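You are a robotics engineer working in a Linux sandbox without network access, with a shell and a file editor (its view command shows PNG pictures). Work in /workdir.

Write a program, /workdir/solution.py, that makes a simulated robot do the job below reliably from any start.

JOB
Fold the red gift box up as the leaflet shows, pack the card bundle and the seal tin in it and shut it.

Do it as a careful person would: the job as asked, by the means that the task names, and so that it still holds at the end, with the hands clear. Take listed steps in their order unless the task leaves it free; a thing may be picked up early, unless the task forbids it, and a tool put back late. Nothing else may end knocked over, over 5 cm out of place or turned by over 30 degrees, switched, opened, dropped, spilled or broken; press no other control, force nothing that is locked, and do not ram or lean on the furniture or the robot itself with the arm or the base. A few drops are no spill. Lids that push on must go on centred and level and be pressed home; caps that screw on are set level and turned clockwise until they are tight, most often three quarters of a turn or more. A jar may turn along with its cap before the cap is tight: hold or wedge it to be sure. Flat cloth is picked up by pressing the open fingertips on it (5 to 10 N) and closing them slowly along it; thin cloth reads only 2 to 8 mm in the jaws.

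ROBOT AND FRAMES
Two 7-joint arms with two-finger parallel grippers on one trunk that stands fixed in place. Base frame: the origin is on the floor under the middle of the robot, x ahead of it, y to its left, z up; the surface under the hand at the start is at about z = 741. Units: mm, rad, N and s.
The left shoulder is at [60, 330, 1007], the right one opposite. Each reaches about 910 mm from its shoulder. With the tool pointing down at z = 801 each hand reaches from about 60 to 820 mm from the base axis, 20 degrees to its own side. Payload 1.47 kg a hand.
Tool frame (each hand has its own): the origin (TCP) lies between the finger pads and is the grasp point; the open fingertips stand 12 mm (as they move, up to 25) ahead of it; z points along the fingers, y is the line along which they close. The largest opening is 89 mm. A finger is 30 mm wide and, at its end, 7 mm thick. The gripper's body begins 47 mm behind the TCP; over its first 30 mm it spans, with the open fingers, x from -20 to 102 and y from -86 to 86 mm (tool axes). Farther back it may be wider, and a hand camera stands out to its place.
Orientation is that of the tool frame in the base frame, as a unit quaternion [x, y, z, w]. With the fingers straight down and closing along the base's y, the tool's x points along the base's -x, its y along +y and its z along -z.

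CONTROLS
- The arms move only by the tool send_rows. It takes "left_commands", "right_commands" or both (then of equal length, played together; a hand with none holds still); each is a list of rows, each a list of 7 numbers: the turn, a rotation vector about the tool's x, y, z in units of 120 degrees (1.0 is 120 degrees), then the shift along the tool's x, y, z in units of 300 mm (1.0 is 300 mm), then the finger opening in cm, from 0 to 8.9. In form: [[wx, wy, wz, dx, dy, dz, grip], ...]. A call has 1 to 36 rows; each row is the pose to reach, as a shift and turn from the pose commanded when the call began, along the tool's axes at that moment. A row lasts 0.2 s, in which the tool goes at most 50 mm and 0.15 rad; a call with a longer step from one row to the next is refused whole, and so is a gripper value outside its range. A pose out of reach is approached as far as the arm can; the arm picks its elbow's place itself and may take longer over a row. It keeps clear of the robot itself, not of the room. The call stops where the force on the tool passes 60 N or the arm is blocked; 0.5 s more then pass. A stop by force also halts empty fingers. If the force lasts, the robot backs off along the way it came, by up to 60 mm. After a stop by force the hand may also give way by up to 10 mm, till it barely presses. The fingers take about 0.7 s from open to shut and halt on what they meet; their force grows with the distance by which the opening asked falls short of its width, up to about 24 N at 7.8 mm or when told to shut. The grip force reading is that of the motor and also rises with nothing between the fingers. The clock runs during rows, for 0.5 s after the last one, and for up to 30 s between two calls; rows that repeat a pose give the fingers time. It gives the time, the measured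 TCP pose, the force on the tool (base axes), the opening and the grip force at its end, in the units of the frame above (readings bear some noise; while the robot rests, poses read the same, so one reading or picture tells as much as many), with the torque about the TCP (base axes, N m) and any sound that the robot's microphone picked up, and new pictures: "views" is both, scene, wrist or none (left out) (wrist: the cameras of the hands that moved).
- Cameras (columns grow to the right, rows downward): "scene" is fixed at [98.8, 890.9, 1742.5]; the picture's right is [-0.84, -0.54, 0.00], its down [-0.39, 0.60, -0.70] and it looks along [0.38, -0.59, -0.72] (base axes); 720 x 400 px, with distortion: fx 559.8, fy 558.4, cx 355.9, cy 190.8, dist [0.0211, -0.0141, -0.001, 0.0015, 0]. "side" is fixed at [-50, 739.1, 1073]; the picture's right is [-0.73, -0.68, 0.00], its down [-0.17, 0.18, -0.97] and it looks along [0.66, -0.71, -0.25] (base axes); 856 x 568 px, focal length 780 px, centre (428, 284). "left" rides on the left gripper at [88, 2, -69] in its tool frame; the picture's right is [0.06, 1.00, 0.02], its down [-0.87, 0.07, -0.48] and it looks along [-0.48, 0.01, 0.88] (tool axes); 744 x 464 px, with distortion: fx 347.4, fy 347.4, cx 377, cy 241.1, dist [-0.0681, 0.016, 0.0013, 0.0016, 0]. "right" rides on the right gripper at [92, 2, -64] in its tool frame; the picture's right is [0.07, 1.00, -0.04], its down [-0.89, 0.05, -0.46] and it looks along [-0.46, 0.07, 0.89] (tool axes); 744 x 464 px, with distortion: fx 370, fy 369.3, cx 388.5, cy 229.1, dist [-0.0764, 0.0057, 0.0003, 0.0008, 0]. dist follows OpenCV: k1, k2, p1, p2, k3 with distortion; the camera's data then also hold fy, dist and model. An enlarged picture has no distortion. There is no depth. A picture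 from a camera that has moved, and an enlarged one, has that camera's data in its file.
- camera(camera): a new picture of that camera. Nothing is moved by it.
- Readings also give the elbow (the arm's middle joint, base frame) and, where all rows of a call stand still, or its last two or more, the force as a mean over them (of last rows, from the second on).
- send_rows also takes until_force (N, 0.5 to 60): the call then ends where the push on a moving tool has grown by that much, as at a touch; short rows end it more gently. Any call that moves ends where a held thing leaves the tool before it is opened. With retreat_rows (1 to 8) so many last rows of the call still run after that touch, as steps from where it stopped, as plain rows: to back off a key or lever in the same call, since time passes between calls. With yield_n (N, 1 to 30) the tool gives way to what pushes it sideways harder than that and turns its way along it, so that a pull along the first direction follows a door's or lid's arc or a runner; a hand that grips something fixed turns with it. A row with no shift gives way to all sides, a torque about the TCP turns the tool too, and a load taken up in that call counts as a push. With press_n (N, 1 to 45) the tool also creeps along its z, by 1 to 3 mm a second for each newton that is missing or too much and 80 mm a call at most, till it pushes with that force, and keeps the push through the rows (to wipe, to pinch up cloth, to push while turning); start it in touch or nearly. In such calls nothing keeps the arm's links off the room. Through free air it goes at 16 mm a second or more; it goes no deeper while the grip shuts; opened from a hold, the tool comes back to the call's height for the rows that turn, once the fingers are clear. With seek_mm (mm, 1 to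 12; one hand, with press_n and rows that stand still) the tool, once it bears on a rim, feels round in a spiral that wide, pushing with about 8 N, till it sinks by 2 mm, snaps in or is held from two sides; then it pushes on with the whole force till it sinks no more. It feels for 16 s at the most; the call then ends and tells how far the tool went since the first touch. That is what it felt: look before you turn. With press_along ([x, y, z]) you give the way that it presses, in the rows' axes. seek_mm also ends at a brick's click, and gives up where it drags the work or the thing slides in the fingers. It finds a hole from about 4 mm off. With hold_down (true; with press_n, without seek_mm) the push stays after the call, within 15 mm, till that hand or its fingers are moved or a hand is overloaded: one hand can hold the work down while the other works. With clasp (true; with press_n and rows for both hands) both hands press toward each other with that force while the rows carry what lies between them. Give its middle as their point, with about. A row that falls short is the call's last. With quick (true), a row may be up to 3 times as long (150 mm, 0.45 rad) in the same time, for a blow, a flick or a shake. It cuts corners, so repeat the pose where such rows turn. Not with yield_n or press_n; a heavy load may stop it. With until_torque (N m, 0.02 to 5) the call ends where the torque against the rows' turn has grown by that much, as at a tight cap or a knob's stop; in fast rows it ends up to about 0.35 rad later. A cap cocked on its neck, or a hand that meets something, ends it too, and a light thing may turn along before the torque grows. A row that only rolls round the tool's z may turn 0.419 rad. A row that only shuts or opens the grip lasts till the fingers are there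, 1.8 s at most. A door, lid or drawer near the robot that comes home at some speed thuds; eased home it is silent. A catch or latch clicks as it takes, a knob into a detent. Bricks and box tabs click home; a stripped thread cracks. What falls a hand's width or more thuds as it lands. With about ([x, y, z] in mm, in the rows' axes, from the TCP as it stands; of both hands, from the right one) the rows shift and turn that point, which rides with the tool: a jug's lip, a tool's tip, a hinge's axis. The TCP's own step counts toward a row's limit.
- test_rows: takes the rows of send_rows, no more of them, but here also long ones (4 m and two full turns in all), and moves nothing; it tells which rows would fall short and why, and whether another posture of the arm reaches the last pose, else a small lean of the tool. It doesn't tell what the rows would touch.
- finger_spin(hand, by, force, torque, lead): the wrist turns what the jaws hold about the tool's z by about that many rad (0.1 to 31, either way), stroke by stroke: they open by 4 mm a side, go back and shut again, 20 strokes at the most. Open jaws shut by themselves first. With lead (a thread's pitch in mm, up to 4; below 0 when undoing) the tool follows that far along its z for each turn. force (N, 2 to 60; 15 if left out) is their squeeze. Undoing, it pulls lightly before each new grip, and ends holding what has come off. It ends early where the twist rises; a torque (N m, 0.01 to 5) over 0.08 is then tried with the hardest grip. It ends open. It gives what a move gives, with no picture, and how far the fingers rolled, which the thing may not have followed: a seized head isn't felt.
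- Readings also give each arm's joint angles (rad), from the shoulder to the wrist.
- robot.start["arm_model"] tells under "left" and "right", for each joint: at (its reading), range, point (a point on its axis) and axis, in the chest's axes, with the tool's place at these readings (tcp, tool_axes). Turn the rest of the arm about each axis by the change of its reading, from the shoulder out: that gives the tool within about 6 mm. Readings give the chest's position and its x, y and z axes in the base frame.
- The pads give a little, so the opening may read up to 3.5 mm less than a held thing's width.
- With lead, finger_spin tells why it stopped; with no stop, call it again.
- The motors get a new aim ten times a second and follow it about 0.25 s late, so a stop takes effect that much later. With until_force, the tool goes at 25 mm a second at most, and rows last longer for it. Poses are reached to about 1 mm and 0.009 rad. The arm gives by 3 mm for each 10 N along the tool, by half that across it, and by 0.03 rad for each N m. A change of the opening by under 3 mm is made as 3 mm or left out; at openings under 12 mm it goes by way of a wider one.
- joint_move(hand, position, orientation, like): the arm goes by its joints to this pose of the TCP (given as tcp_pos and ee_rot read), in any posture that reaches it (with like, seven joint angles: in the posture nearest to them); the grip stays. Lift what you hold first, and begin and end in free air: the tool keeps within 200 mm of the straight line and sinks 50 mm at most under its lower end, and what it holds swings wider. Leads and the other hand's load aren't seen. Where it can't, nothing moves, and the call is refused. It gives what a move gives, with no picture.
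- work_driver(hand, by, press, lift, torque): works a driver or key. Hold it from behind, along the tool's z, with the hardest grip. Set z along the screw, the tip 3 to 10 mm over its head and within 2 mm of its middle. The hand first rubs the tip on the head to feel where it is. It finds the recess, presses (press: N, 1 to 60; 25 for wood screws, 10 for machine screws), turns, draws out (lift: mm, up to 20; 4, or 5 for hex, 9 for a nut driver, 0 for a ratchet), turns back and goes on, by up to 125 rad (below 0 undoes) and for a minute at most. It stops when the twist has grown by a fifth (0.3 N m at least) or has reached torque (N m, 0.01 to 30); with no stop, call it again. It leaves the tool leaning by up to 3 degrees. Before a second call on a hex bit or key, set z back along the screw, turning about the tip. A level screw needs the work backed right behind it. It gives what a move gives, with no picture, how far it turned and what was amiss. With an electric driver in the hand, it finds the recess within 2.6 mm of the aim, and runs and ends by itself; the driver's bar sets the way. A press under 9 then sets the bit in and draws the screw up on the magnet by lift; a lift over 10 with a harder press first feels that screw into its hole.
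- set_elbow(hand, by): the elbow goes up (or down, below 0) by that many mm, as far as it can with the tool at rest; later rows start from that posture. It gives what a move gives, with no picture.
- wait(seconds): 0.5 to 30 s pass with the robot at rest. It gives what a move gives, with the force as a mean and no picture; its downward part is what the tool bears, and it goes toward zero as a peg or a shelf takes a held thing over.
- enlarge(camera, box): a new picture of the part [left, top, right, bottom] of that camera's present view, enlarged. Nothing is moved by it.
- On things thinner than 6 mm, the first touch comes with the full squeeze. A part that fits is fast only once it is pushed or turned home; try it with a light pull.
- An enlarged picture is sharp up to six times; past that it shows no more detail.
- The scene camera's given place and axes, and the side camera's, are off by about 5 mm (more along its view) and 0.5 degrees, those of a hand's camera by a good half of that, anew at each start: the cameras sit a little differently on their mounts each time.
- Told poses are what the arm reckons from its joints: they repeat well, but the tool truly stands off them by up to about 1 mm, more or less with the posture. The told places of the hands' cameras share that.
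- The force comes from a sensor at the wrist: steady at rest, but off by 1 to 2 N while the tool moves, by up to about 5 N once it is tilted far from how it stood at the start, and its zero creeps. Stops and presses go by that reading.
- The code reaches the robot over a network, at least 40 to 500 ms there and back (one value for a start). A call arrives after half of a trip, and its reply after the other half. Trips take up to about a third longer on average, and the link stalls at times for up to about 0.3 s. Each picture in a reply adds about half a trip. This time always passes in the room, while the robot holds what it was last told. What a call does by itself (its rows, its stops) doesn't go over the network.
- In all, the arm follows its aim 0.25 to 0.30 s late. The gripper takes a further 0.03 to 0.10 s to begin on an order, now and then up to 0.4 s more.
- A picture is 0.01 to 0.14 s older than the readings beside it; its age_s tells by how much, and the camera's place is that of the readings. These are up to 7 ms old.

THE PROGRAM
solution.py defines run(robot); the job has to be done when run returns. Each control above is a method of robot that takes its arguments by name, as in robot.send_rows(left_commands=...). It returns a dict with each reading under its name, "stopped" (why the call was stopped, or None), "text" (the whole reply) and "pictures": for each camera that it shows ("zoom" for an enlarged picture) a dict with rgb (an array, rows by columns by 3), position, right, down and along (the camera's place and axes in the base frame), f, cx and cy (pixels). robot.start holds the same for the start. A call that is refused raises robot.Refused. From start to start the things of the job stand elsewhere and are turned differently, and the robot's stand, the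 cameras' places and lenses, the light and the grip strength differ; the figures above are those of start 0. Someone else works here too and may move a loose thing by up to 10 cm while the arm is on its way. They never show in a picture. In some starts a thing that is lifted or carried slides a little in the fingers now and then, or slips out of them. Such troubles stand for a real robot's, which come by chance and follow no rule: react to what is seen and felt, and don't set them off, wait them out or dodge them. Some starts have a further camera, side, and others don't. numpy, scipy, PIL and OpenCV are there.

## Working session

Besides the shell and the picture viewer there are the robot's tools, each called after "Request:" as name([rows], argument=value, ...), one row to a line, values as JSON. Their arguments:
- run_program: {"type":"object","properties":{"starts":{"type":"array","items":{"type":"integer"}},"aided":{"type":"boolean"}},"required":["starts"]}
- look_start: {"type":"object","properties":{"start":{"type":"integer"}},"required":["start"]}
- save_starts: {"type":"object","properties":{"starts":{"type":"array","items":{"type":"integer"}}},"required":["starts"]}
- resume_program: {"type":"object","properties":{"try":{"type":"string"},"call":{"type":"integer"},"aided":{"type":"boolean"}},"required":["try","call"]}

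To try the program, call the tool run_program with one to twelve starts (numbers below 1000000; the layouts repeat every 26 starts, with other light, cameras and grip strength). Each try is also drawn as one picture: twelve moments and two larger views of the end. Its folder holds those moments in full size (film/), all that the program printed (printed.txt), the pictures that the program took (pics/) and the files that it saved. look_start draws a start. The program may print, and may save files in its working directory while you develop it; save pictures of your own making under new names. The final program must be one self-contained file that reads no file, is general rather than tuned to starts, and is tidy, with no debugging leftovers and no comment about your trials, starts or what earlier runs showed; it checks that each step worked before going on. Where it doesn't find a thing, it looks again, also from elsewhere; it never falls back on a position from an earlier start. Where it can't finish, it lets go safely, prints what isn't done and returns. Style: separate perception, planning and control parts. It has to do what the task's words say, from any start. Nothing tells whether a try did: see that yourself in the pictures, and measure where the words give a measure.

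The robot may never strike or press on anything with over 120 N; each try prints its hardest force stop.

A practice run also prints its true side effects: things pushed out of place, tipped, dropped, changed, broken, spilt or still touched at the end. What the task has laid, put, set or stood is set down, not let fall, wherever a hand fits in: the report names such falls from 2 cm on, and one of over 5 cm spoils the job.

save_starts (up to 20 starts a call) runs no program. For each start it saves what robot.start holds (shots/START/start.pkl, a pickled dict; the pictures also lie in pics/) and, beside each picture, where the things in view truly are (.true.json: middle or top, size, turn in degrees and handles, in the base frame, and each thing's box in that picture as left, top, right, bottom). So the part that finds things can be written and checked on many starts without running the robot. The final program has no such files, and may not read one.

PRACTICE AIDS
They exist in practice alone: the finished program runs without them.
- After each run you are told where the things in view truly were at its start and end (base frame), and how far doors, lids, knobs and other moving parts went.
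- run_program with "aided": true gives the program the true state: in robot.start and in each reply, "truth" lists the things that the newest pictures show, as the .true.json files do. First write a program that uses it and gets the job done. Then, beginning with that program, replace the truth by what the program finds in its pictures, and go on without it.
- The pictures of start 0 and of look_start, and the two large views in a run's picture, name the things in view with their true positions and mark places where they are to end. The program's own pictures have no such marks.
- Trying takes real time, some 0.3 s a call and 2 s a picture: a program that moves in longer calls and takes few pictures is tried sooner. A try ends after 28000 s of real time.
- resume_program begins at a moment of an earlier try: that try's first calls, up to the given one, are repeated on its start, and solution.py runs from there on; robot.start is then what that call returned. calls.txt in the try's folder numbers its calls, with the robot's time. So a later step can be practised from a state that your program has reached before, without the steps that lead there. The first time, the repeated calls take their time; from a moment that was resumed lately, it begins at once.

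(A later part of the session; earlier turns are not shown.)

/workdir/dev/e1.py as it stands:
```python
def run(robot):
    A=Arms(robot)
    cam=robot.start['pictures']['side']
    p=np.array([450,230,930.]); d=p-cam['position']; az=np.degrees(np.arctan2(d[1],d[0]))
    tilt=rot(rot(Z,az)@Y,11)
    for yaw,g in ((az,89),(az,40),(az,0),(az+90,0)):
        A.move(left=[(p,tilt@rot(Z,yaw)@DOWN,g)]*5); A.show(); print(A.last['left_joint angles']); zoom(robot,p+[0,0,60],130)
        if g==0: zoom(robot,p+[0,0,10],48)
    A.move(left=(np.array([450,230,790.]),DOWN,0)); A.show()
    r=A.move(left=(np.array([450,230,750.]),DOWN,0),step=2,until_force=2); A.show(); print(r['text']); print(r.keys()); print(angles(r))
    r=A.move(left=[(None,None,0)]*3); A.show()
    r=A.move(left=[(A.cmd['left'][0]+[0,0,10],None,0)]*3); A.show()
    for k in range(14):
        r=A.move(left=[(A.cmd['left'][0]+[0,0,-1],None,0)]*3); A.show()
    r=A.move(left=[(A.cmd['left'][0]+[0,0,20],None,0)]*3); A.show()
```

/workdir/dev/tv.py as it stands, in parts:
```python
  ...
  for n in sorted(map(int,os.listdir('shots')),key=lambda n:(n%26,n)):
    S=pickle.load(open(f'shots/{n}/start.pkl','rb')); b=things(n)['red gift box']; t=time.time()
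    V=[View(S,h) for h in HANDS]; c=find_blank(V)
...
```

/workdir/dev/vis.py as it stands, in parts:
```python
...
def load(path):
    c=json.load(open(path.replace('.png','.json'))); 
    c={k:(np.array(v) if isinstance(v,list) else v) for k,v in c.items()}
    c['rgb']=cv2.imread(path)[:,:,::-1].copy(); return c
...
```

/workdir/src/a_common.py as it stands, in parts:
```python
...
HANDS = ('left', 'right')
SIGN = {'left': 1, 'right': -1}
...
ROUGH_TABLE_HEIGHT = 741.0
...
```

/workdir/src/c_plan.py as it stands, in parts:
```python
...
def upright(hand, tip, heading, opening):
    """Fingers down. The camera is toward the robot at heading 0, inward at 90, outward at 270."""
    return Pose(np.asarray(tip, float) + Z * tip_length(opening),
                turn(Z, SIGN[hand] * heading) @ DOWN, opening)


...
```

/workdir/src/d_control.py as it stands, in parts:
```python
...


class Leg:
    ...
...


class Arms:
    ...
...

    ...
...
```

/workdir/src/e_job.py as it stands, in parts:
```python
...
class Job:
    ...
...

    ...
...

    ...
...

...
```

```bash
    def lid_angle(self, gap):
        """The lid's angle at which the hanging tuck flap ends so far above the rim."""
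        return np.degrees(np.arccos((self.carton.flap + gap) / self.carton.lid_length))

    def raise_lid(self, angle):
        """From behind, the lid goes up and over to the angle; then the fingers spread on it."""
        length, bend = self.carton.lid_length, self.carton['lid']
        radius = self.lid_span + 2 * PAD_THICKNESS + 5

        def front(x, z, opening=0, pitch=0):
            return self.at((x, 0, z), opening, (-opening / 2 - PAD_THICKNESS, 0), pitch=pitch)

        def behind_end(wall):
            (c, s), (lc, ls) = cos_sin(wall), cos_sin(wall + bend)
            lap = np.interp(wall + bend, (55, 89), (13, length - radius))
            return front(self.d + self.h * c + length * lc + 8, 1.5 + self.h * s + length * ls - lap)

        def on_lid(a, opening=0, pitch=0):
            c, s = cos_sin(a)
            return front(self.d - radius * s + 1.5 * c - 1.5 + max(0, 7.4 * c - 8 * s),
                         1.5 + self.h + radius * c + 1.5 * s, opening, pitch)

        path = [behind_end(a) for a in np.linspace(self.carton['back wall'], 89 - bend, 10)]
        start = shifted(path[0], self.way(X * 25))
        path += [on_lid(a) for a in np.linspace(8, angle, 10)]
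        path += [on_lid(angle, self.lid_span * u, (90 - angle) * u) for u in np.linspace(0, 1, 11)]
        return [shifted(start, Z * 55), start], path

    def across_lid(self, angle):
        """One fingertip at the lid's crease keeps the back wall up; the other bears on the lid."""
        c, s = cos_sin(angle)
        return self.at((self.d - 5 * s - 1.5, 0, 1.5 + self.h + 5 * c + 1.5 * s), self.lid_span,
                       (self.lid_span / 2 + PAD_THICKNESS, 0), pitch=91 - angle)

    def on_tuck(self, lid, tuck):
        (c, s), (tc, ts) = cos_sin(lid), cos_sin(lid + tuck)
        length, radius = self.carton.lid_length, self.carton.flap - 16
        return self.before_front(2 * self.d - length * s - radius * ts + 1.5 * tc,
                                 1.5 + self.h + length * c + radius * tc + 1.5 * ts, lean=30)


E
cat > src/d_control.py <<'E'
# ---------------------------------------------------------------------------- control

ROWS_PER_CALL = 36
TURN_PER_ROW = 8.0
JOINT_GIVE = 1e-6 * np.array([.82, .82, 1.23, 1.23, 1.23, 1.54, 1.54])
TOOL_GIVE = np.array([.16, .16, .28])
WRIST_GIVE = 16e-6


def heading_of(hand, axes):
    """The tool's turn about the vertical, on the branch that the wrist can reach."""
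    turned = axes @ DOWN
    angle = np.degrees(np.arctan2(turned[1, 0] - turned[0, 1], turned[0, 0] + turned[1, 1]))
    return SIGN[hand] * ((SIGN[hand] * angle + 40) % 360 - 40)


class Leg:
    """The way of one hand from one pose to the next."""

    def __init__(self, hand, start, end):
        self.start, self.end = start, end
        self.spin = heading_of(hand, end.axes) - heading_of(hand, start.axes)
        rest = (turn(Z, self.spin) @ start.axes).T @ end.axes
        self.tilt = np.degrees(Rotation.from_matrix(rest).as_rotvec())

    def rows_needed(self, step):
        return max(np.linalg.norm(self.end.position - self.start.position) / step,
                   (abs(self.spin) + np.linalg.norm(self.tilt)) / TURN_PER_ROW, 1)

    def pose(self, share):
        return Pose(self.start.position * (1 - share) + self.end.position * share,
                    turn(Z, self.spin * share) @ self.start.axes @ turn(self.tilt, share), self.end.opening)


class Arms:
    """Moves the hands along absolute poses, and keeps the newest readings."""

    def __init__(self, robot):
        self.robot, self.reply = robot, robot.start
        self.aim = {hand: self.measured(hand) for hand in HANDS}
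        self.zero = {hand: np.zeros(3) for hand in HANDS}

    def measured(self, hand):
        return Pose(np.array(self.reply[f'{hand}_tcp_pos'], float),
                    Rotation.from_quat(self.reply[f'{hand}_ee_rot']).as_matrix(),
                    float(np.clip(self.reply[f'{hand}_width'], 0, 89)))

    def force(self, hand):
        reading = self.reply.get(f'{hand}_mean force', self.reply[f'{hand}_contact_force'])
        return np.array(reading, float) - self.zero[hand]

    def at_rest(self, hand):
        """The aim at which the hand stays where it is and presses on nothing."""
        return self.measured(hand)._replace(opening=self.aim[hand].opening)

    def wait(self, seconds):
        self.reply = self.robot.wait(seconds=seconds)

    def move(self, paths, step=40, **options):
        """Plays the hands' lists of poses together. Tells whether a touch (until_force) ended it."""
        rows = self._rows({hand: [*path, path[-1]] for hand, path in paths.items()}, step)
        for _ in range(30):
            if not any(rows.values()):
                return False
            self._send({hand: poses[:ROWS_PER_CALL] for hand, poses in rows.items()}, options)
            reason = self.reply['stopped']
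            if not reason:
                self.aim.update({hand: poses[:ROWS_PER_CALL][-1] for hand, poses in rows.items()})
                rows = {hand: poses[ROWS_PER_CALL:] for hand, poses in rows.items()}
                continue
            meant, self.aim = self.aim, {hand: self.at_rest(hand) for hand in HANDS}
            if 'as much as was asked' in reason:
                return True
            if 'left the tool' not in reason:
                raise Failure(f'a move was {reason}')
            # Open fingers that come off the card end the call like a lost grip, and unload both hands.
            done = next((int(word) for word in reason.split() if word.isdigit()), 1) - 1
            rows = self._rows({hand: rows[hand][min(done, len(rows[hand]) - 1):] if hand in rows
                               else [meant[hand]] for hand in HANDS}, max(step, 20))
        raise Failure('a move kept being stopped')

    def travel(self, paths, step=45, **options):
        """A move that ends in free air, where aims and force zeros are set right."""
        self.move(paths, step, **options)
        for hand in paths:
            aim, now = self.aim[hand], self.at_rest(hand)
            if np.linalg.norm(now.position - aim.position) > .8:
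                aim = aim._replace(position=now.position)
            if np.abs(now.axes - aim.axes).max() > .008:
                aim = aim._replace(axes=now.axes)
            self.aim[hand] = aim
            self.zero[hand] += self.force(hand)

    def _rows(self, paths, step):
        rows = {hand: [self.aim[hand]] for hand in paths}
        for i in range(max(map(len, paths.values()))):
            legs = {hand: Leg(hand, rows[hand][-1], path[min(i, len(path) - 1)]) for hand, path in paths.items()}
            count = int(np.ceil(max(leg.rows_needed(step) for leg in legs.values())))
            for hand, leg in legs.items():
                rows[hand] += [leg.pose((n + 1) / count) for n in range(count)]
        return {hand: poses[1:] for hand, poses in rows.items()}

    def _send(self, rows, options):
        commands = {}
        for hand, poses in rows.items():
            start = self.aim[hand]
            commands[f'{hand}_commands'] = [np.concatenate([
                Rotation.from_matrix(start.axes.T @ pose.axes).as_rotvec() / np.radians(120),
                (pose.position - start.position) @ start.axes / 300,
                [np.clip(pose.opening, 0, 89) / 10]]).tolist() for pose in poses]
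        try:
            self.reply = self.robot.send_rows(**commands, **options)
        except self.robot.Refused as refusal:
            raise Failure(f'a move was refused: {refusal}')

    def _jacobian(self, hand):
        model = self.robot.start['arm_model'][hand]
        axes, shift, joints = np.eye(3), np.zeros(3), []
        for axis, point, at, now in zip(model['axis'], model['point'], model['at'],
                                        self.reply[f'{hand}_joint angles']):
            joints.append((axes @ axis, axes @ point + shift))
            turned = axes @ turn(axis, np.degrees(now - at))
            axes, shift = turned, shift + (axes - turned) @ point
        tcp = axes @ model['tcp'] + shift
        return np.array([[*np.cross(axis, tcp - point), *axis] for axis, point in joints]).T

    def pushing(self, hand, pose, push):
        """The aim at which the springy arm stands in the pose while its fingertips exert a push."""
        moment = np.cross(pose.axes[:, 2] * tip_length(pose.opening), push)
        jacobian = self._jacobian(hand)
        give = jacobian * JOINT_GIVE @ jacobian.T @ np.concatenate([push, moment])
        return Pose(pose.position + give[:3] + pose.axes @ (TOOL_GIVE * (push @ pose.axes)),
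                    Rotation.from_rotvec(give[3:] + WRIST_GIVE * moment).as_matrix() @ pose.axes, pose.opening)

    def feel(self, hand, pose, span=4):
        """How far above the pose the fingertips come to bear, or None if not within the span."""
        for height in np.arange(span - 8, -span - 5, -4):
            self.move({hand: [shifted(pose, Z * height)]}, step=4)
            if self.force(hand)[2] > 2:
                return self.measured(hand).position[2] - pose.position[2]
        return None


E
cat > src/e_job.py <<'E'
# ---------------------------------------------------------------------------- the job

ITEMS = ('card bundle', 'seal tin')
LID_PARTS = ('back wall', 'lid', 'left lid wing', 'right lid wing', 'lid flap')


class Job:
    """The leaflet's steps, the packing and the shutting; each is checked, and tried again if need be."""

    def __init__(self, robot):
        self.robot, self.arms = robot, Arms(robot)
        self.mounts = {hand: np.zeros(6) for hand in HANDS}
        self.carton = None
        self.items = {}
        self.table_front = None
        self.carrier = None

    def plan(self, hand):
        return Planner(self.carton, hand)

    @property
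    def near_hand(self):
        return 'left' if self.carton.y > 0 else 'right'

    # Looking

    def views_in(self, reply, middle):
        views = [View(reply, hand) for hand in HANDS if hand in reply['pictures']]
        for view in views:
            view.mount(self.mounts[view.hand])
            view.learn_colours(middle)
        return views

    def look_from(self, paths, middle):
        self.arms.travel(paths)
        return [self.look(hand, middle) for hand in paths]

    def look(self, hand, middle):
        return self.views_in({**self.arms.reply, **self.robot.camera(camera=hand)}, middle)[0]

    def way_up(self, hand, height=None):
        """Off whatever the hand presses on, and straight up till it is clear of the carton."""
        pose = self.arms.at_rest(hand)
        if height is None:
            height = self.carton.edge_points()[:, 2].max() + 20
        rise = max(0, height + tip_length(pose.opening) - pose.position[2])
        return [pose, shifted(pose, Z * min(rise, 6)), shifted(pose, Z * rise)]

    def survey(self, expected=None, x=150):
        """Lifts both hands and measures the carton, with the creases that have just been worked."""
        expected = expected or {}
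        carton = self.carton = self.carton.but(expected)
        loose = [name for name in carton.pattern() if carton[name] and name not in ('wall top', 'inner wall')]
        for place in (x, -40, 190, 60):
            views = self.look_from({hand: self.way_up(hand) + [self.plan(hand).lookout(place)] for hand in HANDS},
                                   carton.origin)
            found = track(carton, views, list(expected), loose)
            if found:
                self.carton = found
                return
        raise Failure('the box is not to be seen as expected')

    def confirm_place(self, hand):
        """Fails if the carton has been moved since the last survey."""
        seen = fit_area(self.carton, [self.look(hand, self.carton.origin)], dict(x=16, y=16, yaw=6), 2)
        if np.linalg.norm(seen.origin - self.carton.origin) > 9 or abs(seen.yaw - self.carton.yaw) > 4:
            raise Failure('the box has moved')

    def overview(self, x, y, heading):
        height = ROUGH_TABLE_HEIGHT + 280
        return self.look_from({hand: self.way_up(hand, height - 25)
                               + [upright(hand, (x, SIGN[hand] * y, height), heading, 89)] for hand in HANDS},
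                              np.array([500, 0, ROUGH_TABLE_HEIGHT]))

    def measure_blank(self):
        """Finds the blank, and the cameras' mounting errors from three sides; feels for the table."""
        views = self.overview(380, 110, 0)
        item_views = self.overview(480, 200, 90)
        views += self.overview(590, 130, 180)
        self.carton = find_blank(views)
        if not self.carton:
            raise Failure('no flat blank is to be seen')
        views += self.overview(np.clip(self.carton.x + 50, 400, 580), 80, 270)
        spreads = dict(x=30, y=30, yaw=10, W=15, D=10, H=5)
        self.carton, share = fit_edges(self.carton, views, dict(spreads, z=15), self.mounts)
        if share < .7:
            raise Failure('the views of the blank disagree')
        hand = self.near_hand
        touch = upright(hand, self.carton.origin + Z * CARD, 270, 0)
        aside = shifted(self.arms.aim[OTHER[hand]], -SIGN[hand] * Y * 90)
        self.arms.travel({hand: [shifted(touch, Z * 100), shifted(touch, Z * 12)], OTHER[hand]: [aside]})
        height = self.arms.feel(hand, touch, 12)
        if height is None:
            raise Failure('the table is not where it is seen')
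        self.carton['z'] += height
        self.carton, _ = fit_edges(self.carton, views, spreads, self.mounts)
        xs = self.carton.edge_points()[:, 0]
        self.table_front, self.table_back = xs.min(), xs.max()
        for name, view in product(ITEMS, item_views + views[:4]):
            middle = np.array([self.carton.x, SIGN[view.hand] * 230, self.carton.z + ITEM_HEIGHT])
            if not self.items.get(name):
                self.items[name] = find_item(name, view, middle, 220)
        self.survey()

    # Folding

    def flat_goal(self):
        carton = self.carton
        front = carton.D / 2 + 2 * carton.H + RIM
        back = carton.D / 2 + carton.H + carton.lid_length + carton.flap
        x = max(self.table_front - 20 + front, min(430, self.table_back - back))
        return carton.but(dict(x=x, y=free_lane(carton, filter(None, self.items.values())), yaw=0))

    def is_square(self):
        goal = self.flat_goal()
        return abs(goal.x - self.carton.x) < 20 and abs(goal.y - self.carton.y) < 6 and abs(self.carton.yaw) < 4

    def slide_blank(self):
        """Two fingertips slide the blank square to the robot, between the things to be packed."""
        carton, goal, arms = self.carton, self.flat_goal(), self.arms
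        swing = np.clip(wrap(-carton.yaw), -60, 60)
        side = carton.axes @ Y * (carton.W + carton.H) / 2
        side *= np.sign((turn(Z, swing / 2) @ side)[1])

        def on_side(hand, share):
            middle = carton.origin + (goal.origin - carton.origin) * share + Z * CARD
            return upright(hand, middle + turn(Z, swing * share) @ side * SIGN[hand], 270, 0)

        arms.travel({hand: [shifted(on_side(hand, 0), Z * 60)] for hand in HANDS})
        self.confirm_place('left')
        arms.travel({hand: [shifted(on_side(hand, 0), Z * 6)] for hand in HANDS})
        arms.move({hand: [on_side(hand, 0)] + [arms.pushing(hand, on_side(hand, share), -Z * 7)
                                               for share in (0, *np.linspace(0, 1, 12))] for hand in HANDS}, step=10)
        self.survey()

    def hold(self, hand, x, force):
        """Pins a flat panel to the table, after a last look from the other hand."""
        arms, plan = self.arms, self.plan(hand)
        pose = plan.hold(x, plan.w - 27)
        arms.travel({hand: [shifted(pose, Z * 150), shifted(pose, Z * 70)]})
        self.confirm_place(OTHER[hand])
        arms.move({hand: [shifted(pose, Z * 8), pose, arms.pushing(hand, pose, -Z * force)]}, step=25)

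    def lift_by_edge(self, hand, on_edge, outward, angles, push):
        """Raises a panel off the table by the friction of a fingertip that is pressed on its edge."""
        arms = self.arms
        start = shifted(on_edge(0), outward * 7)
        arms.travel({hand: [shifted(start, Z * 110), shifted(start, Z * 60), shifted(start, Z * 6)]})
        floor = arms.feel(hand, shifted(start, -Z * .9)) or 0
        for extra in (0, 2, 4, 6):
            offset = Z * floor
            load = -outward * (push + extra)
            first = shifted(on_edge(0), offset)
            arms.move({hand: [shifted(start, offset + Z * 2), shifted(start, offset), first,
                              arms.pushing(hand, first, load)]}, step=3)
            offset = offset + outward * ((arms.measured(hand).position - first.position) @ outward)

            def bearing(angle, share):
                return arms.pushing(hand, shifted(on_edge(angle), offset), load * share)

            top, share = angles[-1]
            arms.move({hand: [bearing(*stage) for stage in angles]})
            held = arms.force(hand) @ outward > 2
            arms.move({hand: [bearing(.8 * top, share), bearing(.6 * top, .7 * share), bearing(.45 * top, 0),
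                              shifted(on_edge(.45 * top), outward * 9)]}, step=15)
            if held:
                return
        raise Failure('the edge slips off the fingertip')

    def fold_flap(self, hand, name, flap, angle, seconds):
        arms, plan = self.arms, self.plan(hand)
        if self.carton[name] < 16:
            stages = [(a, 1 - a / 100) for a in (0, 2, 4.5, 9, 14, 20, 27, 36, 46)]
            self.lift_by_edge(hand, lambda a: plan.on_end(flap, a), plan.outward(flap), stages, 11)
        else:
            arms.travel({hand: [plan.beside(flap, flap.length + 7, 80)]})
        there, back = plan.fold(flap, angle)
        arms.move({hand: there})
        arms.wait(seconds)
        arms.move({hand: back})

    def fold_side(self, hand):
        self.hold(OTHER[hand], 0, 26)
        self.fold_flap(hand, f'{hand} side', self.plan(hand).side(), 150, 8)
        self.survey({f'{hand} side': 85})

    def fold_ear(self, hand, end):
        way = 1 if end == 'back' else -1
        self.hold(OTHER[hand], -way * 20, 14)
        there, back = self.plan(hand).ear(way, 157)
        self.arms.move({hand: there})
        self.arms.wait(2)
        self.arms.move({hand: back})
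        self.survey({f'{hand} {end} ear': 82})

    def lift_front(self):
        hand = self.near_hand
        plan = self.plan(hand)
        self.hold(OTHER[hand], 30 - plan.d, 28)
        stages = [(a, 1) for a in (0, 1, 2, 4, 8, *range(14, 93, 6))]
        self.lift_by_edge(hand, plan.on_front_edge, plan.way(Y), stages, 7)
        self.survey({'front wall': 40})

    def roll_front(self):
        """Rolls the inner wall down over the ears, squeezes it upright and presses its tabs home."""
        arms, hand, other = self.arms, self.near_hand, OTHER[self.near_hand]
        plan, helper = self.plan(hand), self.plan(other)
        self.hold(other, plan.d - 9, 20)
        for path in plan.roll():
            arms.move({hand: path})
        self.carton.update({'front wall': 90, 'wall top': 90, 'inner wall': 90})
        low = 5.5
        arms.move({other: self.way_up(other) + [helper.astride(plan.h + 14, -15, 50)] * 2})
        arms.move({other: [helper.astride(low, *faces) for faces in ((-15, 50), (-15, 50), (-5, 40), (-2, 34), (-2, 29), (-2, 29))]}, step=15)
        z = .42 * plan.h + 3
        arms.move({hand: [plan.astride(*place) for place in (
            (z, -4, 28), (z, -6, 34), (z, -8, 42), (z, -8, 42), (low, -8, 42), (low, -8, 42), (low, -2, 34), (low, -2, 29))]})
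        squeeze = [(low, -1.5, 25), (low + .5, -1.5, 21), (low + 1.5, -1.5, 17), (low + 2.5, -1.5, 13)]
        squeeze += [(low + 3, RIM / 2, RIM / 2)] * 4 + [(low - 1, RIM / 2, RIM / 2)]
        arms.move({h: [self.plan(h).astride(*place) for place in squeeze] for h in HANDS})
        arms.move({h: [self.plan(h).astride(z, -10, 17) for z in (low, low, low, plan.h + 25)] for h in HANDS})
        top = plan.pinch(plan.h + CARD, 0)
        arms.travel({other: [helper.lookout(60)], hand: [shifted(arms.aim[hand], Z * 5), shifted(top, Z * 12)]})
        arms.move({hand: [shifted(top, Z * 3), arms.pushing(hand, top, -Z * 18)]}, step=3)
        self.survey({'front wall': 90})

    def pinch_tray(self, hand):
        plan = self.plan(hand)
        self.arms.travel({hand: [plan.pinch(190, 30), plan.pinch(plan.h + 15, 30)],
                          OTHER[hand]: [self.plan(OTHER[hand]).lookout(140)]})
        self.confirm_place(OTHER[hand])
        self.arms.move({hand: [plan.pinch(14, 30)] * 2 + [plan.pinch(14, 0)] * 2}, step=25)
        if not 5 < self.arms.measured(hand).opening < 14:
            raise Failure('the front wall is not between the fingers')

    def release_tray(self, hand):
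        plan = self.plan(hand)
        self.arms.move({hand: [plan.pinch(14, 0)] + [plan.pinch(14, 30)] * 3 + [plan.pinch(100, 30)]})

    def raise_back(self, edge, angle):
        """Lifts the tray, sets it down with the lid on the other hand's fingers, and swings the lid up."""
        arms, hand, other = self.arms, 'left', 'right'
        self.pinch_tray(hand)
        start = self.plan(hand)
        self.carton = self.carton.but(dict(x=max(435, self.table_front - 15 + start.d), yaw=0))
        plan, helper = self.plan(hand), self.plan(other)
        self.carrier = hand
        arms.move({hand: [start.pinch(15, 0), start.pinch(45, 0), plan.pinch(72, 0)]}, step=12)
        if arms.measured(hand).opening < 5:
            raise Failure('the box slipped from the fingers')
        arms.travel({other: [helper.scoop(edge, 70, 40), helper.scoop(edge, 40, 28),
                             helper.scoop(edge, 21, 28), helper.scoop(edge, 21)]})
        arms.move({hand: [plan.pinch(z, 0) for z in (20, 14, 12)]}, step=12)
        self.carrier = None
        arms.move({other: [helper.scoop(edge, a) for a in np.linspace(21, angle, 14)]})
        arms.wait(1.5)
        arms.move({other: [helper.scoop(edge, a) for a in np.linspace(angle, 30, 8)]
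                   + [helper.scoop(edge, 30, 28), shifted(helper.scoop(edge, 50, 30), Z * 60)]})
        self.release_tray(hand)
        self.survey({'back wall': 40, 'lid': 6}, x=-30)

    def lay_lid_back(self):
        """Lays the lid on the table again, which backs it while its wings and flap are folded."""
        arms, hand = self.arms, self.near_hand
        plan = self.plan(hand)
        self.hold(OTHER[hand], -10, 12)
        arms.move({hand: [plan.on_open_lid(a) for a in (70, *np.linspace(55, 0, 12))]})
        arms.move({hand: [arms.pushing(hand, plan.on_open_lid(0), -Z * 15)]})
        arms.wait(4)
        arms.move({hand: [plan.on_open_lid(a) for a in (0, 5, 10, 15, 25)]})
        self.carton['lid'] = 0
        self.survey({'back wall': 10}, x=-30)

    def lid_goal(self):
        """The carton's x at which the tuck flap is within reach."""
        plan = self.plan(self.near_hand)
        x, y, _ = plan.beside(plan.tuck(), self.carton.flap + 8, 0).position
        spare = SHOULDER[0] + np.sqrt(EASY_REACH ** 2 - (SHOULDER[1] - abs(y)) ** 2) - x
        return max(self.carton.x + min(spare, 0), self.table_front - 60 + plan.d)

    def draw_near(self):
        hand = self.near_hand
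        self.pinch_tray(hand)
        self.carton = self.carton.but(dict(x=self.lid_goal(), yaw=0))
        self.arms.move({hand: [self.plan(hand).pinch(14.5, 0)]}, step=10)
        self.release_tray(hand)
        self.survey(x=-30)

    def fold_wing(self, hand):
        flap = self.plan(hand).wing()
        self.hold(OTHER[hand], flap.crease[0], 26)
        self.fold_flap(hand, f'{hand} lid wing', flap, 155, 4)
        self.survey({f'{hand} lid wing': 88}, x=-10)

    def fold_tuck(self):
        """Creases the tuck flap only lightly: its spring is what holds the lid shut."""
        hand = self.near_hand
        plan = self.plan(hand)
        self.hold(OTHER[hand], plan.d + plan.h + .33 * self.carton.lid_length, 28)
        self.fold_flap(hand, 'lid flap', plan.tuck(), 96, .5)
        self.survey({'lid flap': 48}, x=60)

    # Packing

    def seek(self, hand, name):
        """Looks for an item where it was last seen, and then all over the work area."""
        z = self.carton.z + ITEM_HEIGHT
        places = [self.items[name].top] if self.items.get(name) else []
        places += [np.array([x, SIGN[hand] * y, z]) for y in (240, 60) for x in (400, 560)]
        for place, heading in product(places, (180, 90)):
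            tip = place + turn(Z, SIGN[hand] * heading) @ X * -25 + Z * 235
            tip[0] = min(tip[0], 660)
            view, = self.look_from({hand: self.way_up(hand) + [upright(hand, tip, heading, 89)]}, place)
            item = find_item(name, view, place, 170)
            if item:
                self.items[name] = item
                return item
        raise Failure(f'the {name} is not to be seen')

    def berth(self, name):
        """Where an item goes in the carton: clear of where the wings and the tuck flap come down."""
        w, bundle = self.carton.W / 2, self.items['card bundle'].width
        inner = w - 22 - bundle
        return np.array([4, inner + bundle / 2 if name == 'card bundle' else (inner + 7 - w) / 2, CARD])

    def pick(self, hand, name):
        arms, depth = self.arms, 11
        item = self.seek(hand, name)
        others = [footprint(other) for other in self.items.values() if other and other.name != name]
        heading, opening = choose_grasp(hand, item, np.vstack([self.carton.edge_points(), *others]))
        above = [upright(hand, item.top + Z * z, heading, opening) for z in (170, 90)]
        view, = self.look_from({hand: [pose._replace(opening=89) for pose in above]}, item.top)
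        close = find_item(name, view, item.top, 12, .7)
        if not close or np.linalg.norm(close.top - item.top) > 8:
            raise Failure(f'the {name} has moved')
        arms.move({hand: [upright(hand, close.top + Z * z, heading, opening) for z in (50, 50, 15, -depth)]}, step=20)
        arms.move({hand: [upright(hand, close.top - Z * depth, heading, item.width - 8)] * 2})
        width = arms.measured(hand).opening
        if abs(width - item.width) > 6:
            raise Failure(f'the {name} is not between the fingers')
        self.carrier = hand

    def pack(self, name):
        arms, carton = self.arms, self.carton
        known = self.items.get(name)
        hand = HANDS[int(carton.from_base(known.top)[1] < 0) if known else ITEMS.index(name)]
        other = OTHER[hand]
        arms.travel({other: self.way_up(other) + [upright(other, (400, SIGN[other] * 230, carton.z + 255), 180, 89)]})
        self.pick(hand, name)
        grip, width = arms.aim[hand], arms.measured(hand).opening
        heading = (180 if name == 'card bundle' else 270) + SIGN[hand] * carton.yaw
        spot = carton.to_base(self.berth(name))
        down = upright(hand, spot + Z * 6, heading, grip.opening)
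        lift = Z * (carton.H + 12)
        arms.travel({hand: [shifted(grip, lift), shifted(grip, lift)._replace(axes=down.axes), shifted(down, lift)]}, step=25)
        if abs(arms.measured(hand).opening - width) > 3:
            raise Failure(f'the {name} slipped from the fingers')
        arms.move({hand: [shifted(down, -Z * 3)]}, step=5, until_force=3)
        if arms.measured(hand).position[2] > down.position[2] + 10:
            raise Failure(f'the {name} does not go down into the box')
        self.carrier = None
        loose = arms.measured(hand)._replace(opening=width + 7)
        arms.move({hand: [loose] * 3 + [shifted(loose, lift)]}, step=25)
        self.items[name] = self.items[name]._replace(top=spot + Z * ITEM_HEIGHT, yaw=carton.yaw)
        self.survey(x=-110)

    def is_packed(self, name):
        item = self.items.get(name)
        return bool(item) and np.abs(self.carton.from_base(item.top) - self.berth(name))[:2].max() < 6

    def shut(self):
        """One hand brings the lid over while the other steadies the box and then tucks the flap in."""
        arms, hand, other = self.arms, 'left', 'right'
        plan, helper = self.plan(hand), self.plan(other)
        ajar, entered = plan.lid_angle(14), plan.lid_angle(-3)
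        level = plan.h - 10
        approach, path = plan.raise_lid(ajar)

        def bearing(angle):
            return arms.pushing(hand, plan.across_lid(angle), -Z * 7)

        arms.travel({other: [helper.at((-60, 200, 225)), helper.at((-60, 200, 225), yaw=-270),
                             helper.before_front(-40, 120), helper.before_front(-25, level)],
                     hand: [plan.at((150, 120, 225))]})
        self.confirm_place(hand)
        arms.travel({other: [helper.before_front(-3, level)], hand: approach}, step=30)
        arms.move({hand: path})
        arms.move({hand: [bearing(ajar)]})
        arms.move({other: [helper.before_front(-40, level), helper.before_front(-40, plan.h + 60)]
                   + [helper.on_tuck(ajar, a) for a in np.linspace(25, 178 - ajar, 10)]})
        angles = np.linspace(ajar, entered, 5)
        arms.move({hand: [bearing(a) for a in angles], other: [helper.on_tuck(a, 178 - a) for a in angles]})
        arms.move({other: [helper.before_front(-25, plan.h + 18), helper.before_front(-25, level),
                           helper.before_front(-5, level)]})
        arms.move({hand: [bearing(a) for a in np.linspace(entered, 91, 8)]})
        arms.wait(4)
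        arms.move({hand: [shifted(plan.across_lid(91), Z * z) for z in (0, 3, 6, 10, 40)]})
        arms.move({other: [helper.before_front(-30, level + 10)]})
        self.carton.update({'back wall': 90, 'lid flap': 90})
        self.survey({'lid': 90})

    # The whole

    def steps(self):
        """Each step as its name, its action and the test that it is done."""
        def beyond(name, angle):
            return lambda: self.carton[name] > angle

        yield 'finding the blank', self.measure_blank, lambda: self.table_front is not None
        yield 'squaring the blank', self.slide_blank, self.is_square
        for hand in HANDS:
            yield f'the {hand} side', partial(self.fold_side, hand), beyond(f'{hand} side', 70)
        for hand in HANDS:
            yield f'the {hand} front ear', partial(self.fold_ear, hand, 'front'), beyond(f'{hand} front ear', 55)
        yield 'the front wall', self.lift_front, beyond('front wall', 25)
        yield 'the inner wall', self.roll_front, lambda: self.carton['inner wall'] and self.carton['front wall'] > 78
        for hand in HANDS:
            yield f'the {hand} back ear', partial(self.fold_ear, hand, 'back'), beyond(f'{hand} back ear', 55)
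        yield 'the back wall', lambda: self.raise_back(self.carton.W / 2 - 4.5 + self.carton.flap, 96), beyond('back wall', 22)
        yield 'laying the lid back', self.lay_lid_back, lambda: self.carton['back wall'] < 18
        yield 'drawing the box near', self.draw_near, lambda: self.carton.x < self.lid_goal() + 8
        for hand in HANDS:
            yield f'the {hand} wing', partial(self.fold_wing, hand), beyond(f'{hand} lid wing', 75)
        yield 'the tuck flap', self.fold_tuck, beyond('lid flap', 30)
        yield 'standing the lid up', lambda: self.raise_back(self.carton.W / 2 - 3, 100), beyond('back wall', 28)
        for name in ITEMS:
            yield f'packing the {name}', partial(self.pack, name), partial(self.is_packed, name)
        yield 'shutting the lid', self.shut, beyond('lid', 80)

    def carry_out(self, name, action, done):
        for _ in range(3):
            if done():
                return True
            action()
        return done()


def run(robot):
    job = Job(robot)
    for step in job.steps():
        if not job.carry_out(*step):
            return
E
sed -i 's/^from itertools import product/from functools import partial\nfrom itertools import product/' src/a_common.py
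cat > dev/hook.py <<'E'


# ======================= dev hooks
import pickle, sys, traceback, time as _time
np.set_printoptions(precision=1,suppress=True,linewidth=200)
LOG=open('log.txt','w'); DATA=[]
def log(*a): print(*a,file=LOG,flush=True)
def ab(n): return ''.join(w[0] for w in n.split())
def truth(r): return {t['name'].replace('red gift box ',''):t for t in r.get('truth',[])}
class Spy:
    def __init__(s,robot):
        s.r=robot; s.start=dict(robot.start); s.Refused=robot.Refused; s.n=CALL0; s.T={}; s.old={}; s.k=0
        if STATE: s.start['arm_model']=STATE['arm_model']
    def __getattr__(s,name):
        def f(**kw):
            s.n+=1; r=getattr(s.r,name)(**kw); J=s.job
            if name!='camera' and name!='enlarge': s.T={}
            s.T.update(truth(r))
            if name=='camera' and kw['camera'] in HANDS:
                h=kw['camera']; q={**J.arms.reply,**r}; p=dict(r['pictures'][h]); p['rgb']=cv2.imencode('.webp',p['rgb'],[cv2.IMWRITE_WEBP_QUALITY,101])[1]; q['pictures']={h:p}
                pickle.dump((q,dict(J.carton or {}),dict(J.mounts)),open(f'c{s.n:03d}.pkl','wb'))
            return r
        return f
def tline(J,full=False):
    s=J.robot; T=s.T; c=J.carton; out=[]
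    if 'red gift box' in T:
        b=T['red gift box']; out.append(f"box{np.array([c.x,c.y,c.yaw])} err{np.array([c.x-b['centre'][0],c.y-b['centre'][1],wrap(c.yaw-b['yaw']-90)])}"+(f" tilt{b['tilt']}" if b['tilt'] else ''))
    else: out.append(f"box{np.array([c.x,c.y,c.yaw])}")
    for n in c.pattern():
        if n in T and 'now' in T[n]:
            v=round(T[n]['now'])
            if abs(v-s.old.get(n,0))>2 or (full and abs(c[n]-v)>8 and abs(c[n]-s.old.get('e'+n,-99))>4): out.append(f"{ab(n)}={v}"+(f"({c[n]:.0f})" if full else '')); s.old[n]=v; s.old['e'+n]=c[n]
        elif full and not T and abs(c[n]-s.old.get(n,0))>4: out.append(f"{ab(n)}({c[n]:.0f})"); s.old[n]=c[n]
    return ' '.join(out)
def snap(J,tag):
    s=J.robot
    if not hasattr(s,'cam'):
        try: s.camname='side'; s.cam=s.camera(camera='side')['pictures']['side']
        except Exception: s.camname='scene'; s.cam=s.camera(camera='scene')['pictures']['scene']
    cam=s.cam; d=J.carton.to_base((40,0,45))-cam['position']; z=d@cam['along']; u=cam['cx']+cam['f']*(d@cam['right'])/z; v=cam['cy']+cam['f']*(d@cam['down'])/z
    H,W=cam['rgb'].shape[:2]; k=W/H; w=min(cam['f']*140/z,H/2-2); u=np.clip(u,k*w+1,W-k*w-1); v=np.clip(v,w+1,H-w-1)
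    r=s.enlarge(camera=s.camname,box=[int(u-k*w),int(v-w),int(u+k*w),int(v+w)])
    cv2.imwrite(f'v{s.n:03d}_{tag}.jpg',r['pictures']['zoom']['rgb'][:,:,::-1]); log('  #',s.n,tline(J))
_move=Arms.move
def move(self,paths,step=40,**o):
    f=sys._getframe(1); free=f.f_code.co_name=='travel'
    while f.f_code.co_name in('travel','look_from'): f=f.f_back
    tag=f'{f.f_code.co_name}+{f.f_lineno-f.f_code.co_firstlineno}'
    try: return _move(self,paths,step,**o)
    finally:
        J=self.robot.job; r=self.reply; c=J.carton
        DATA.append((tag,{h:tuple(p) for h,p in self.aim.items()},{k:v for k,v in r.items() if k not in('pictures','truth')}))
        def tip(h):
            m=self.measured(h); p=m.position+m.axes[:,2]*tip_length(m.opening); return c.from_base(p) if c else p
        big=any(np.linalg.norm(self.force(h))>2.5 for h in paths)
        log('  .' if free and not big else '  >',self.robot.n,tag,*[f"{h[0]}{tip(h)} F{self.force(h)} w{r[h+'_width']:.0f}" for h in paths])
        if not free and any(tag.startswith(w) for w in WATCH): snap(J,tag)
Arms.move=move
_send=Arms._send
def send(self,rows,o):
    _send(self,rows,o)
    for l in self.reply['text'].split('\n'):
        if not l.startswith(('left_','right_','clock','chest','left joints','right joints')): log('  ~' if 'left the tool' in l else '  !',self.robot.n,l[:150].replace('; the commanded pose is now the measured one',''))
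Arms._send=send
_survey=Job.survey
def survey(self,*a,**k):
    _survey(self,*a,**k); log(' S',self.robot.n,f'share {SHARE[-1]:.2f}',tline(self,True))
Job.survey=survey
SHARE=[]; _fe=fit_edges
def fit_edges(*a,**k):
    r=_fe(*a,**k); SHARE.append(r[1]); return r
_fi=find_item
def find_item(name,view,*a,**k):
    r=_fi(name,view,*a,**k); t=SPY.T.get(name)
    log('  i',name,r and (r.top,round(r.yaw),round(r.width,1).item(),round(float(r.score),2)),t and (t['centre'],t['yaw'],t['size'][1])); return r
def run(robot):
    global SPY
    SPY=s=Spy(robot); J=s.job=Job(s); t0=_time.time()
    if STATE:
        J.carton=Carton(STATE['carton']); J.mounts={h:np.array(v) for h,v in STATE['mounts'].items()}
        J.items={k:v and Item(v[0],np.array(v[1]),*v[2:]) for k,v in STATE['items'].items()}
        for k,v in STATE['rest'].items(): setattr(J,k,v)
    for i,(name,action,done) in enumerate(J.steps()):
        if i<FIRST: continue
        if i>LAST: break
        log(f'== {i} {name} call {s.n} t {J.arms.reply["clock"]} real {_time.time()-t0:.0f}')
        if J.carton: open(f'state{i}.txt','w').write(repr(dict(call=s.n,carton={k:float(v) for k,v in J.carton.items()},mounts={h:v.tolist() for h,v in J.mounts.items()},items={k:v and [v[0],v[1].tolist(),*map(float,v[2:])] for k,v in J.items.items()},rest={k:float(v) for k,v in vars(J).items() if isinstance(v,float)},arm_model=s.start['arm_model'])))
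        count=[0]
        def act():
            count[0]+=1
            if count[0]>1:
                log(' RETRY',name)
                if STRICT and i>1: raise RuntimeError('retry')
            try: action()
            except Failure as e:
                log(' FAILURE',e)
                if STRICT and 'moved' not in str(e): raise RuntimeError('failure')
                raise
        try: ok=J.carry_out(name,act,done)
        except Exception as e:
            log(' EXC',repr(e) if isinstance(e,(RuntimeError,Failure)) else traceback.format_exc()); ok=False
        if i==0 and J.carton: log('  dims',np.array([J.carton[k] for k in 'WDHz']),s.T.get('red gift box',{}).get('size'),s.T.get('red gift box',{}).get('foot_top_z'),*J.mounts.values())
        if not ok: break
    if J.carton: snap(J,'end')
    log('END',ok,name,'t',J.arms.reply['clock'],f'real {_time.time()-t0:.0f}'); print('END',ok,name); pickle.dump(DATA,open('data.pkl','wb'))
E
cat > dev/build.py <<'E'
import sys,glob,argparse
p=argparse.ArgumentParser(); p.add_argument('--run'); p.add_argument('--first',type=int,default=0); p.add_argument('--last',type=int,default=99); p.add_argument('--watch',default=''); p.add_argument('--strict',type=int,default=1); p.add_argument('--final',action='store_true'); a=p.parse_args()
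s=''.join(open(f).read() for f in sorted(glob.glob('/workdir/src/*.py')))
if not a.final:
    st=None
    if a.run:
        d=glob.glob(f'/workdir/runs/{a.run}*')[0]; st=eval(open(f'{d}/state{a.first}.txt').read()); print('resume',d.split('/')[-1],st['call'])
    s+=f"\nSTATE={st!r}\nCALL0={st['call'] if st else 0}\nFIRST={a.first}\nLAST={a.last}\nSTRICT={a.strict}\nWATCH={[w for w in a.watch.split(',') if w]!r}\n"+open('/workdir/dev/hook.py').read()
compile(s,'s','exec'); open('/workdir/solution.py','w').write(s)
E
cat > dev/show.py <<'E'
import sys,glob,cv2,numpy as np,os
# show.py RUN[:n,n,..] ...   montage of the dev snapshots
ims=[]
for a in sys.argv[1:]:
    r,_,ns=a.partition(':'); d=glob.glob(f'/workdir/runs/{r}*')[0]
    fs=sorted(glob.glob(d+'/v*.jpg'))
    fs=[f for f in fs if int(os.path.basename(f)[1:4]) in eval(f'[{ns}]')] if ns else fs[-1:]
    ims+=[(r+' '+os.path.basename(f)[:-4],cv2.imread(f)) for f in fs]
n=2 if len(ims)<=4 else 3; out=[]
for t,i in ims:
    i=cv2.resize(i,(1200//n,800//n),interpolation=cv2.INTER_AREA); i=(255*(i/255.)**0.75).astype('uint8'); cv2.putText(i,t,(5,20),0,.6,(0,255,255),2); out.append(i)
while len(out)%n: out.append(out[0]*0)
cv2.imwrite('/tmp/m.png',np.vstack([np.hstack(out[k:k+n]) for k in range(0,len(out),n)]))
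E
python - <<'E'
s=open('/workdir/src/b_vision.py').read()
s=s.replace("return ring * .5, ring, ring[::3] * .33, ring[::3] * .7","return ring * .46, ring, ring[::3] * .3, ring[::3] * .65")
open('/workdir/src/b_vision.py','w').write(s)
E
python dev/build.py --watch roll_front,shut; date
```

```text
[ 337.2    90.    973.6   388.   -334.1   970.5    -2.92   -2.62   -0.     -0.  ]
[ 587.2   619.2  1086.7   603.5   -51.6  1080.9     2.36   -2.32    0.      0.  ]
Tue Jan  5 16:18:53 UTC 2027
```

```bash
cd /workdir; python - <<'E'
import pickle,os,numpy as np
for n in os.listdir('shots'):
    S=pickle.load(open(f'shots/{n}/start.pkl','rb'))
    if S['left_joint angles'][6]>-2.2 or S['left_joint angles'][6]<-2.85: print(n,S['left_tcp_pos'],S['left_joint angles'])
s=open('src/d_control.py').read()
s=s.replace('''WRIST_GIVE = 16e-6
''','''WRIST_GIVE = 16e-6
UNWOUND_POSTURE = [1.2, -.36, -.7, 2.1, -.25, 1.3, -2.55]
''')
s=s.replace('''    def _rows(self''','''    def unwind(self, hand, pose):
        """Goes by the joints to a pose at heading 0 if the wrist could not turn on from there."""
        if self.reply[f'{hand}_joint angles'][6] > 0 and abs(heading_of(hand, self.aim[hand].axes)) < 60:
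            self.reply = self.robot.joint_move(
                hand=hand, position=pose.position.tolist(), like=UNWOUND_POSTURE,
                orientation=Rotation.from_matrix(pose.axes).as_quat().tolist())
            self.aim[hand] = self.at_rest(hand)

    def _rows(self''')
open('src/d_control.py','w').write(s)
s=open('src/e_job.py').read()
s=s.replace('''        height = ROUGH_TABLE_HEIGHT + 280
        return self.look_from({hand: self.way_up(hand, height - 25)
                               + [upright(hand, (x, SIGN[hand] * y, height), heading, 89)] for hand in HANDS},
                              np.array([500, 0, ROUGH_TABLE_HEIGHT]))
''','''        return self.look_from({hand: [upright(hand, (x, SIGN[hand] * y, OVERVIEW_HEIGHT), heading, 89)]
                               for hand in HANDS}, np.array([500, 0, ROUGH_TABLE_HEIGHT]))
''')
s=s.replace('''        views = self.overview(380, 110, 0)
''','''        self.arms.travel({hand: self.way_up(hand, OVERVIEW_HEIGHT) for hand in HANDS})
        for hand in HANDS:
            self.arms.unwind(hand, upright(hand, (420, SIGN[hand] * 220, OVERVIEW_HEIGHT + 40), 0, 89))
        views = self.overview(380, 110, 0)
''').replace("LID_PARTS = ('back wall', 'lid', 'left lid wing', 'right lid wing', 'lid flap')","OVERVIEW_HEIGHT = ROUGH_TABLE_HEIGHT + 280")
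open('src/e_job.py','w').write(s)
E
python dev/build.py --watch roll_front,shut --last 2
```

```text
33 [533.2, 211.5, 988.3] [0.119, 0.047, 0.131, 1.925, -0.007, 1.169, -2.89]
29 [508.2, 227.7, 1002.1] [0.246, -0.052, -0.021, 1.998, -0.002, 1.196, -2.915]
55 [337.2, 619.2, 1000.5] [-0.705, -0.251, -0.093, 2.204, -0.026, 1.189, 2.358]
```

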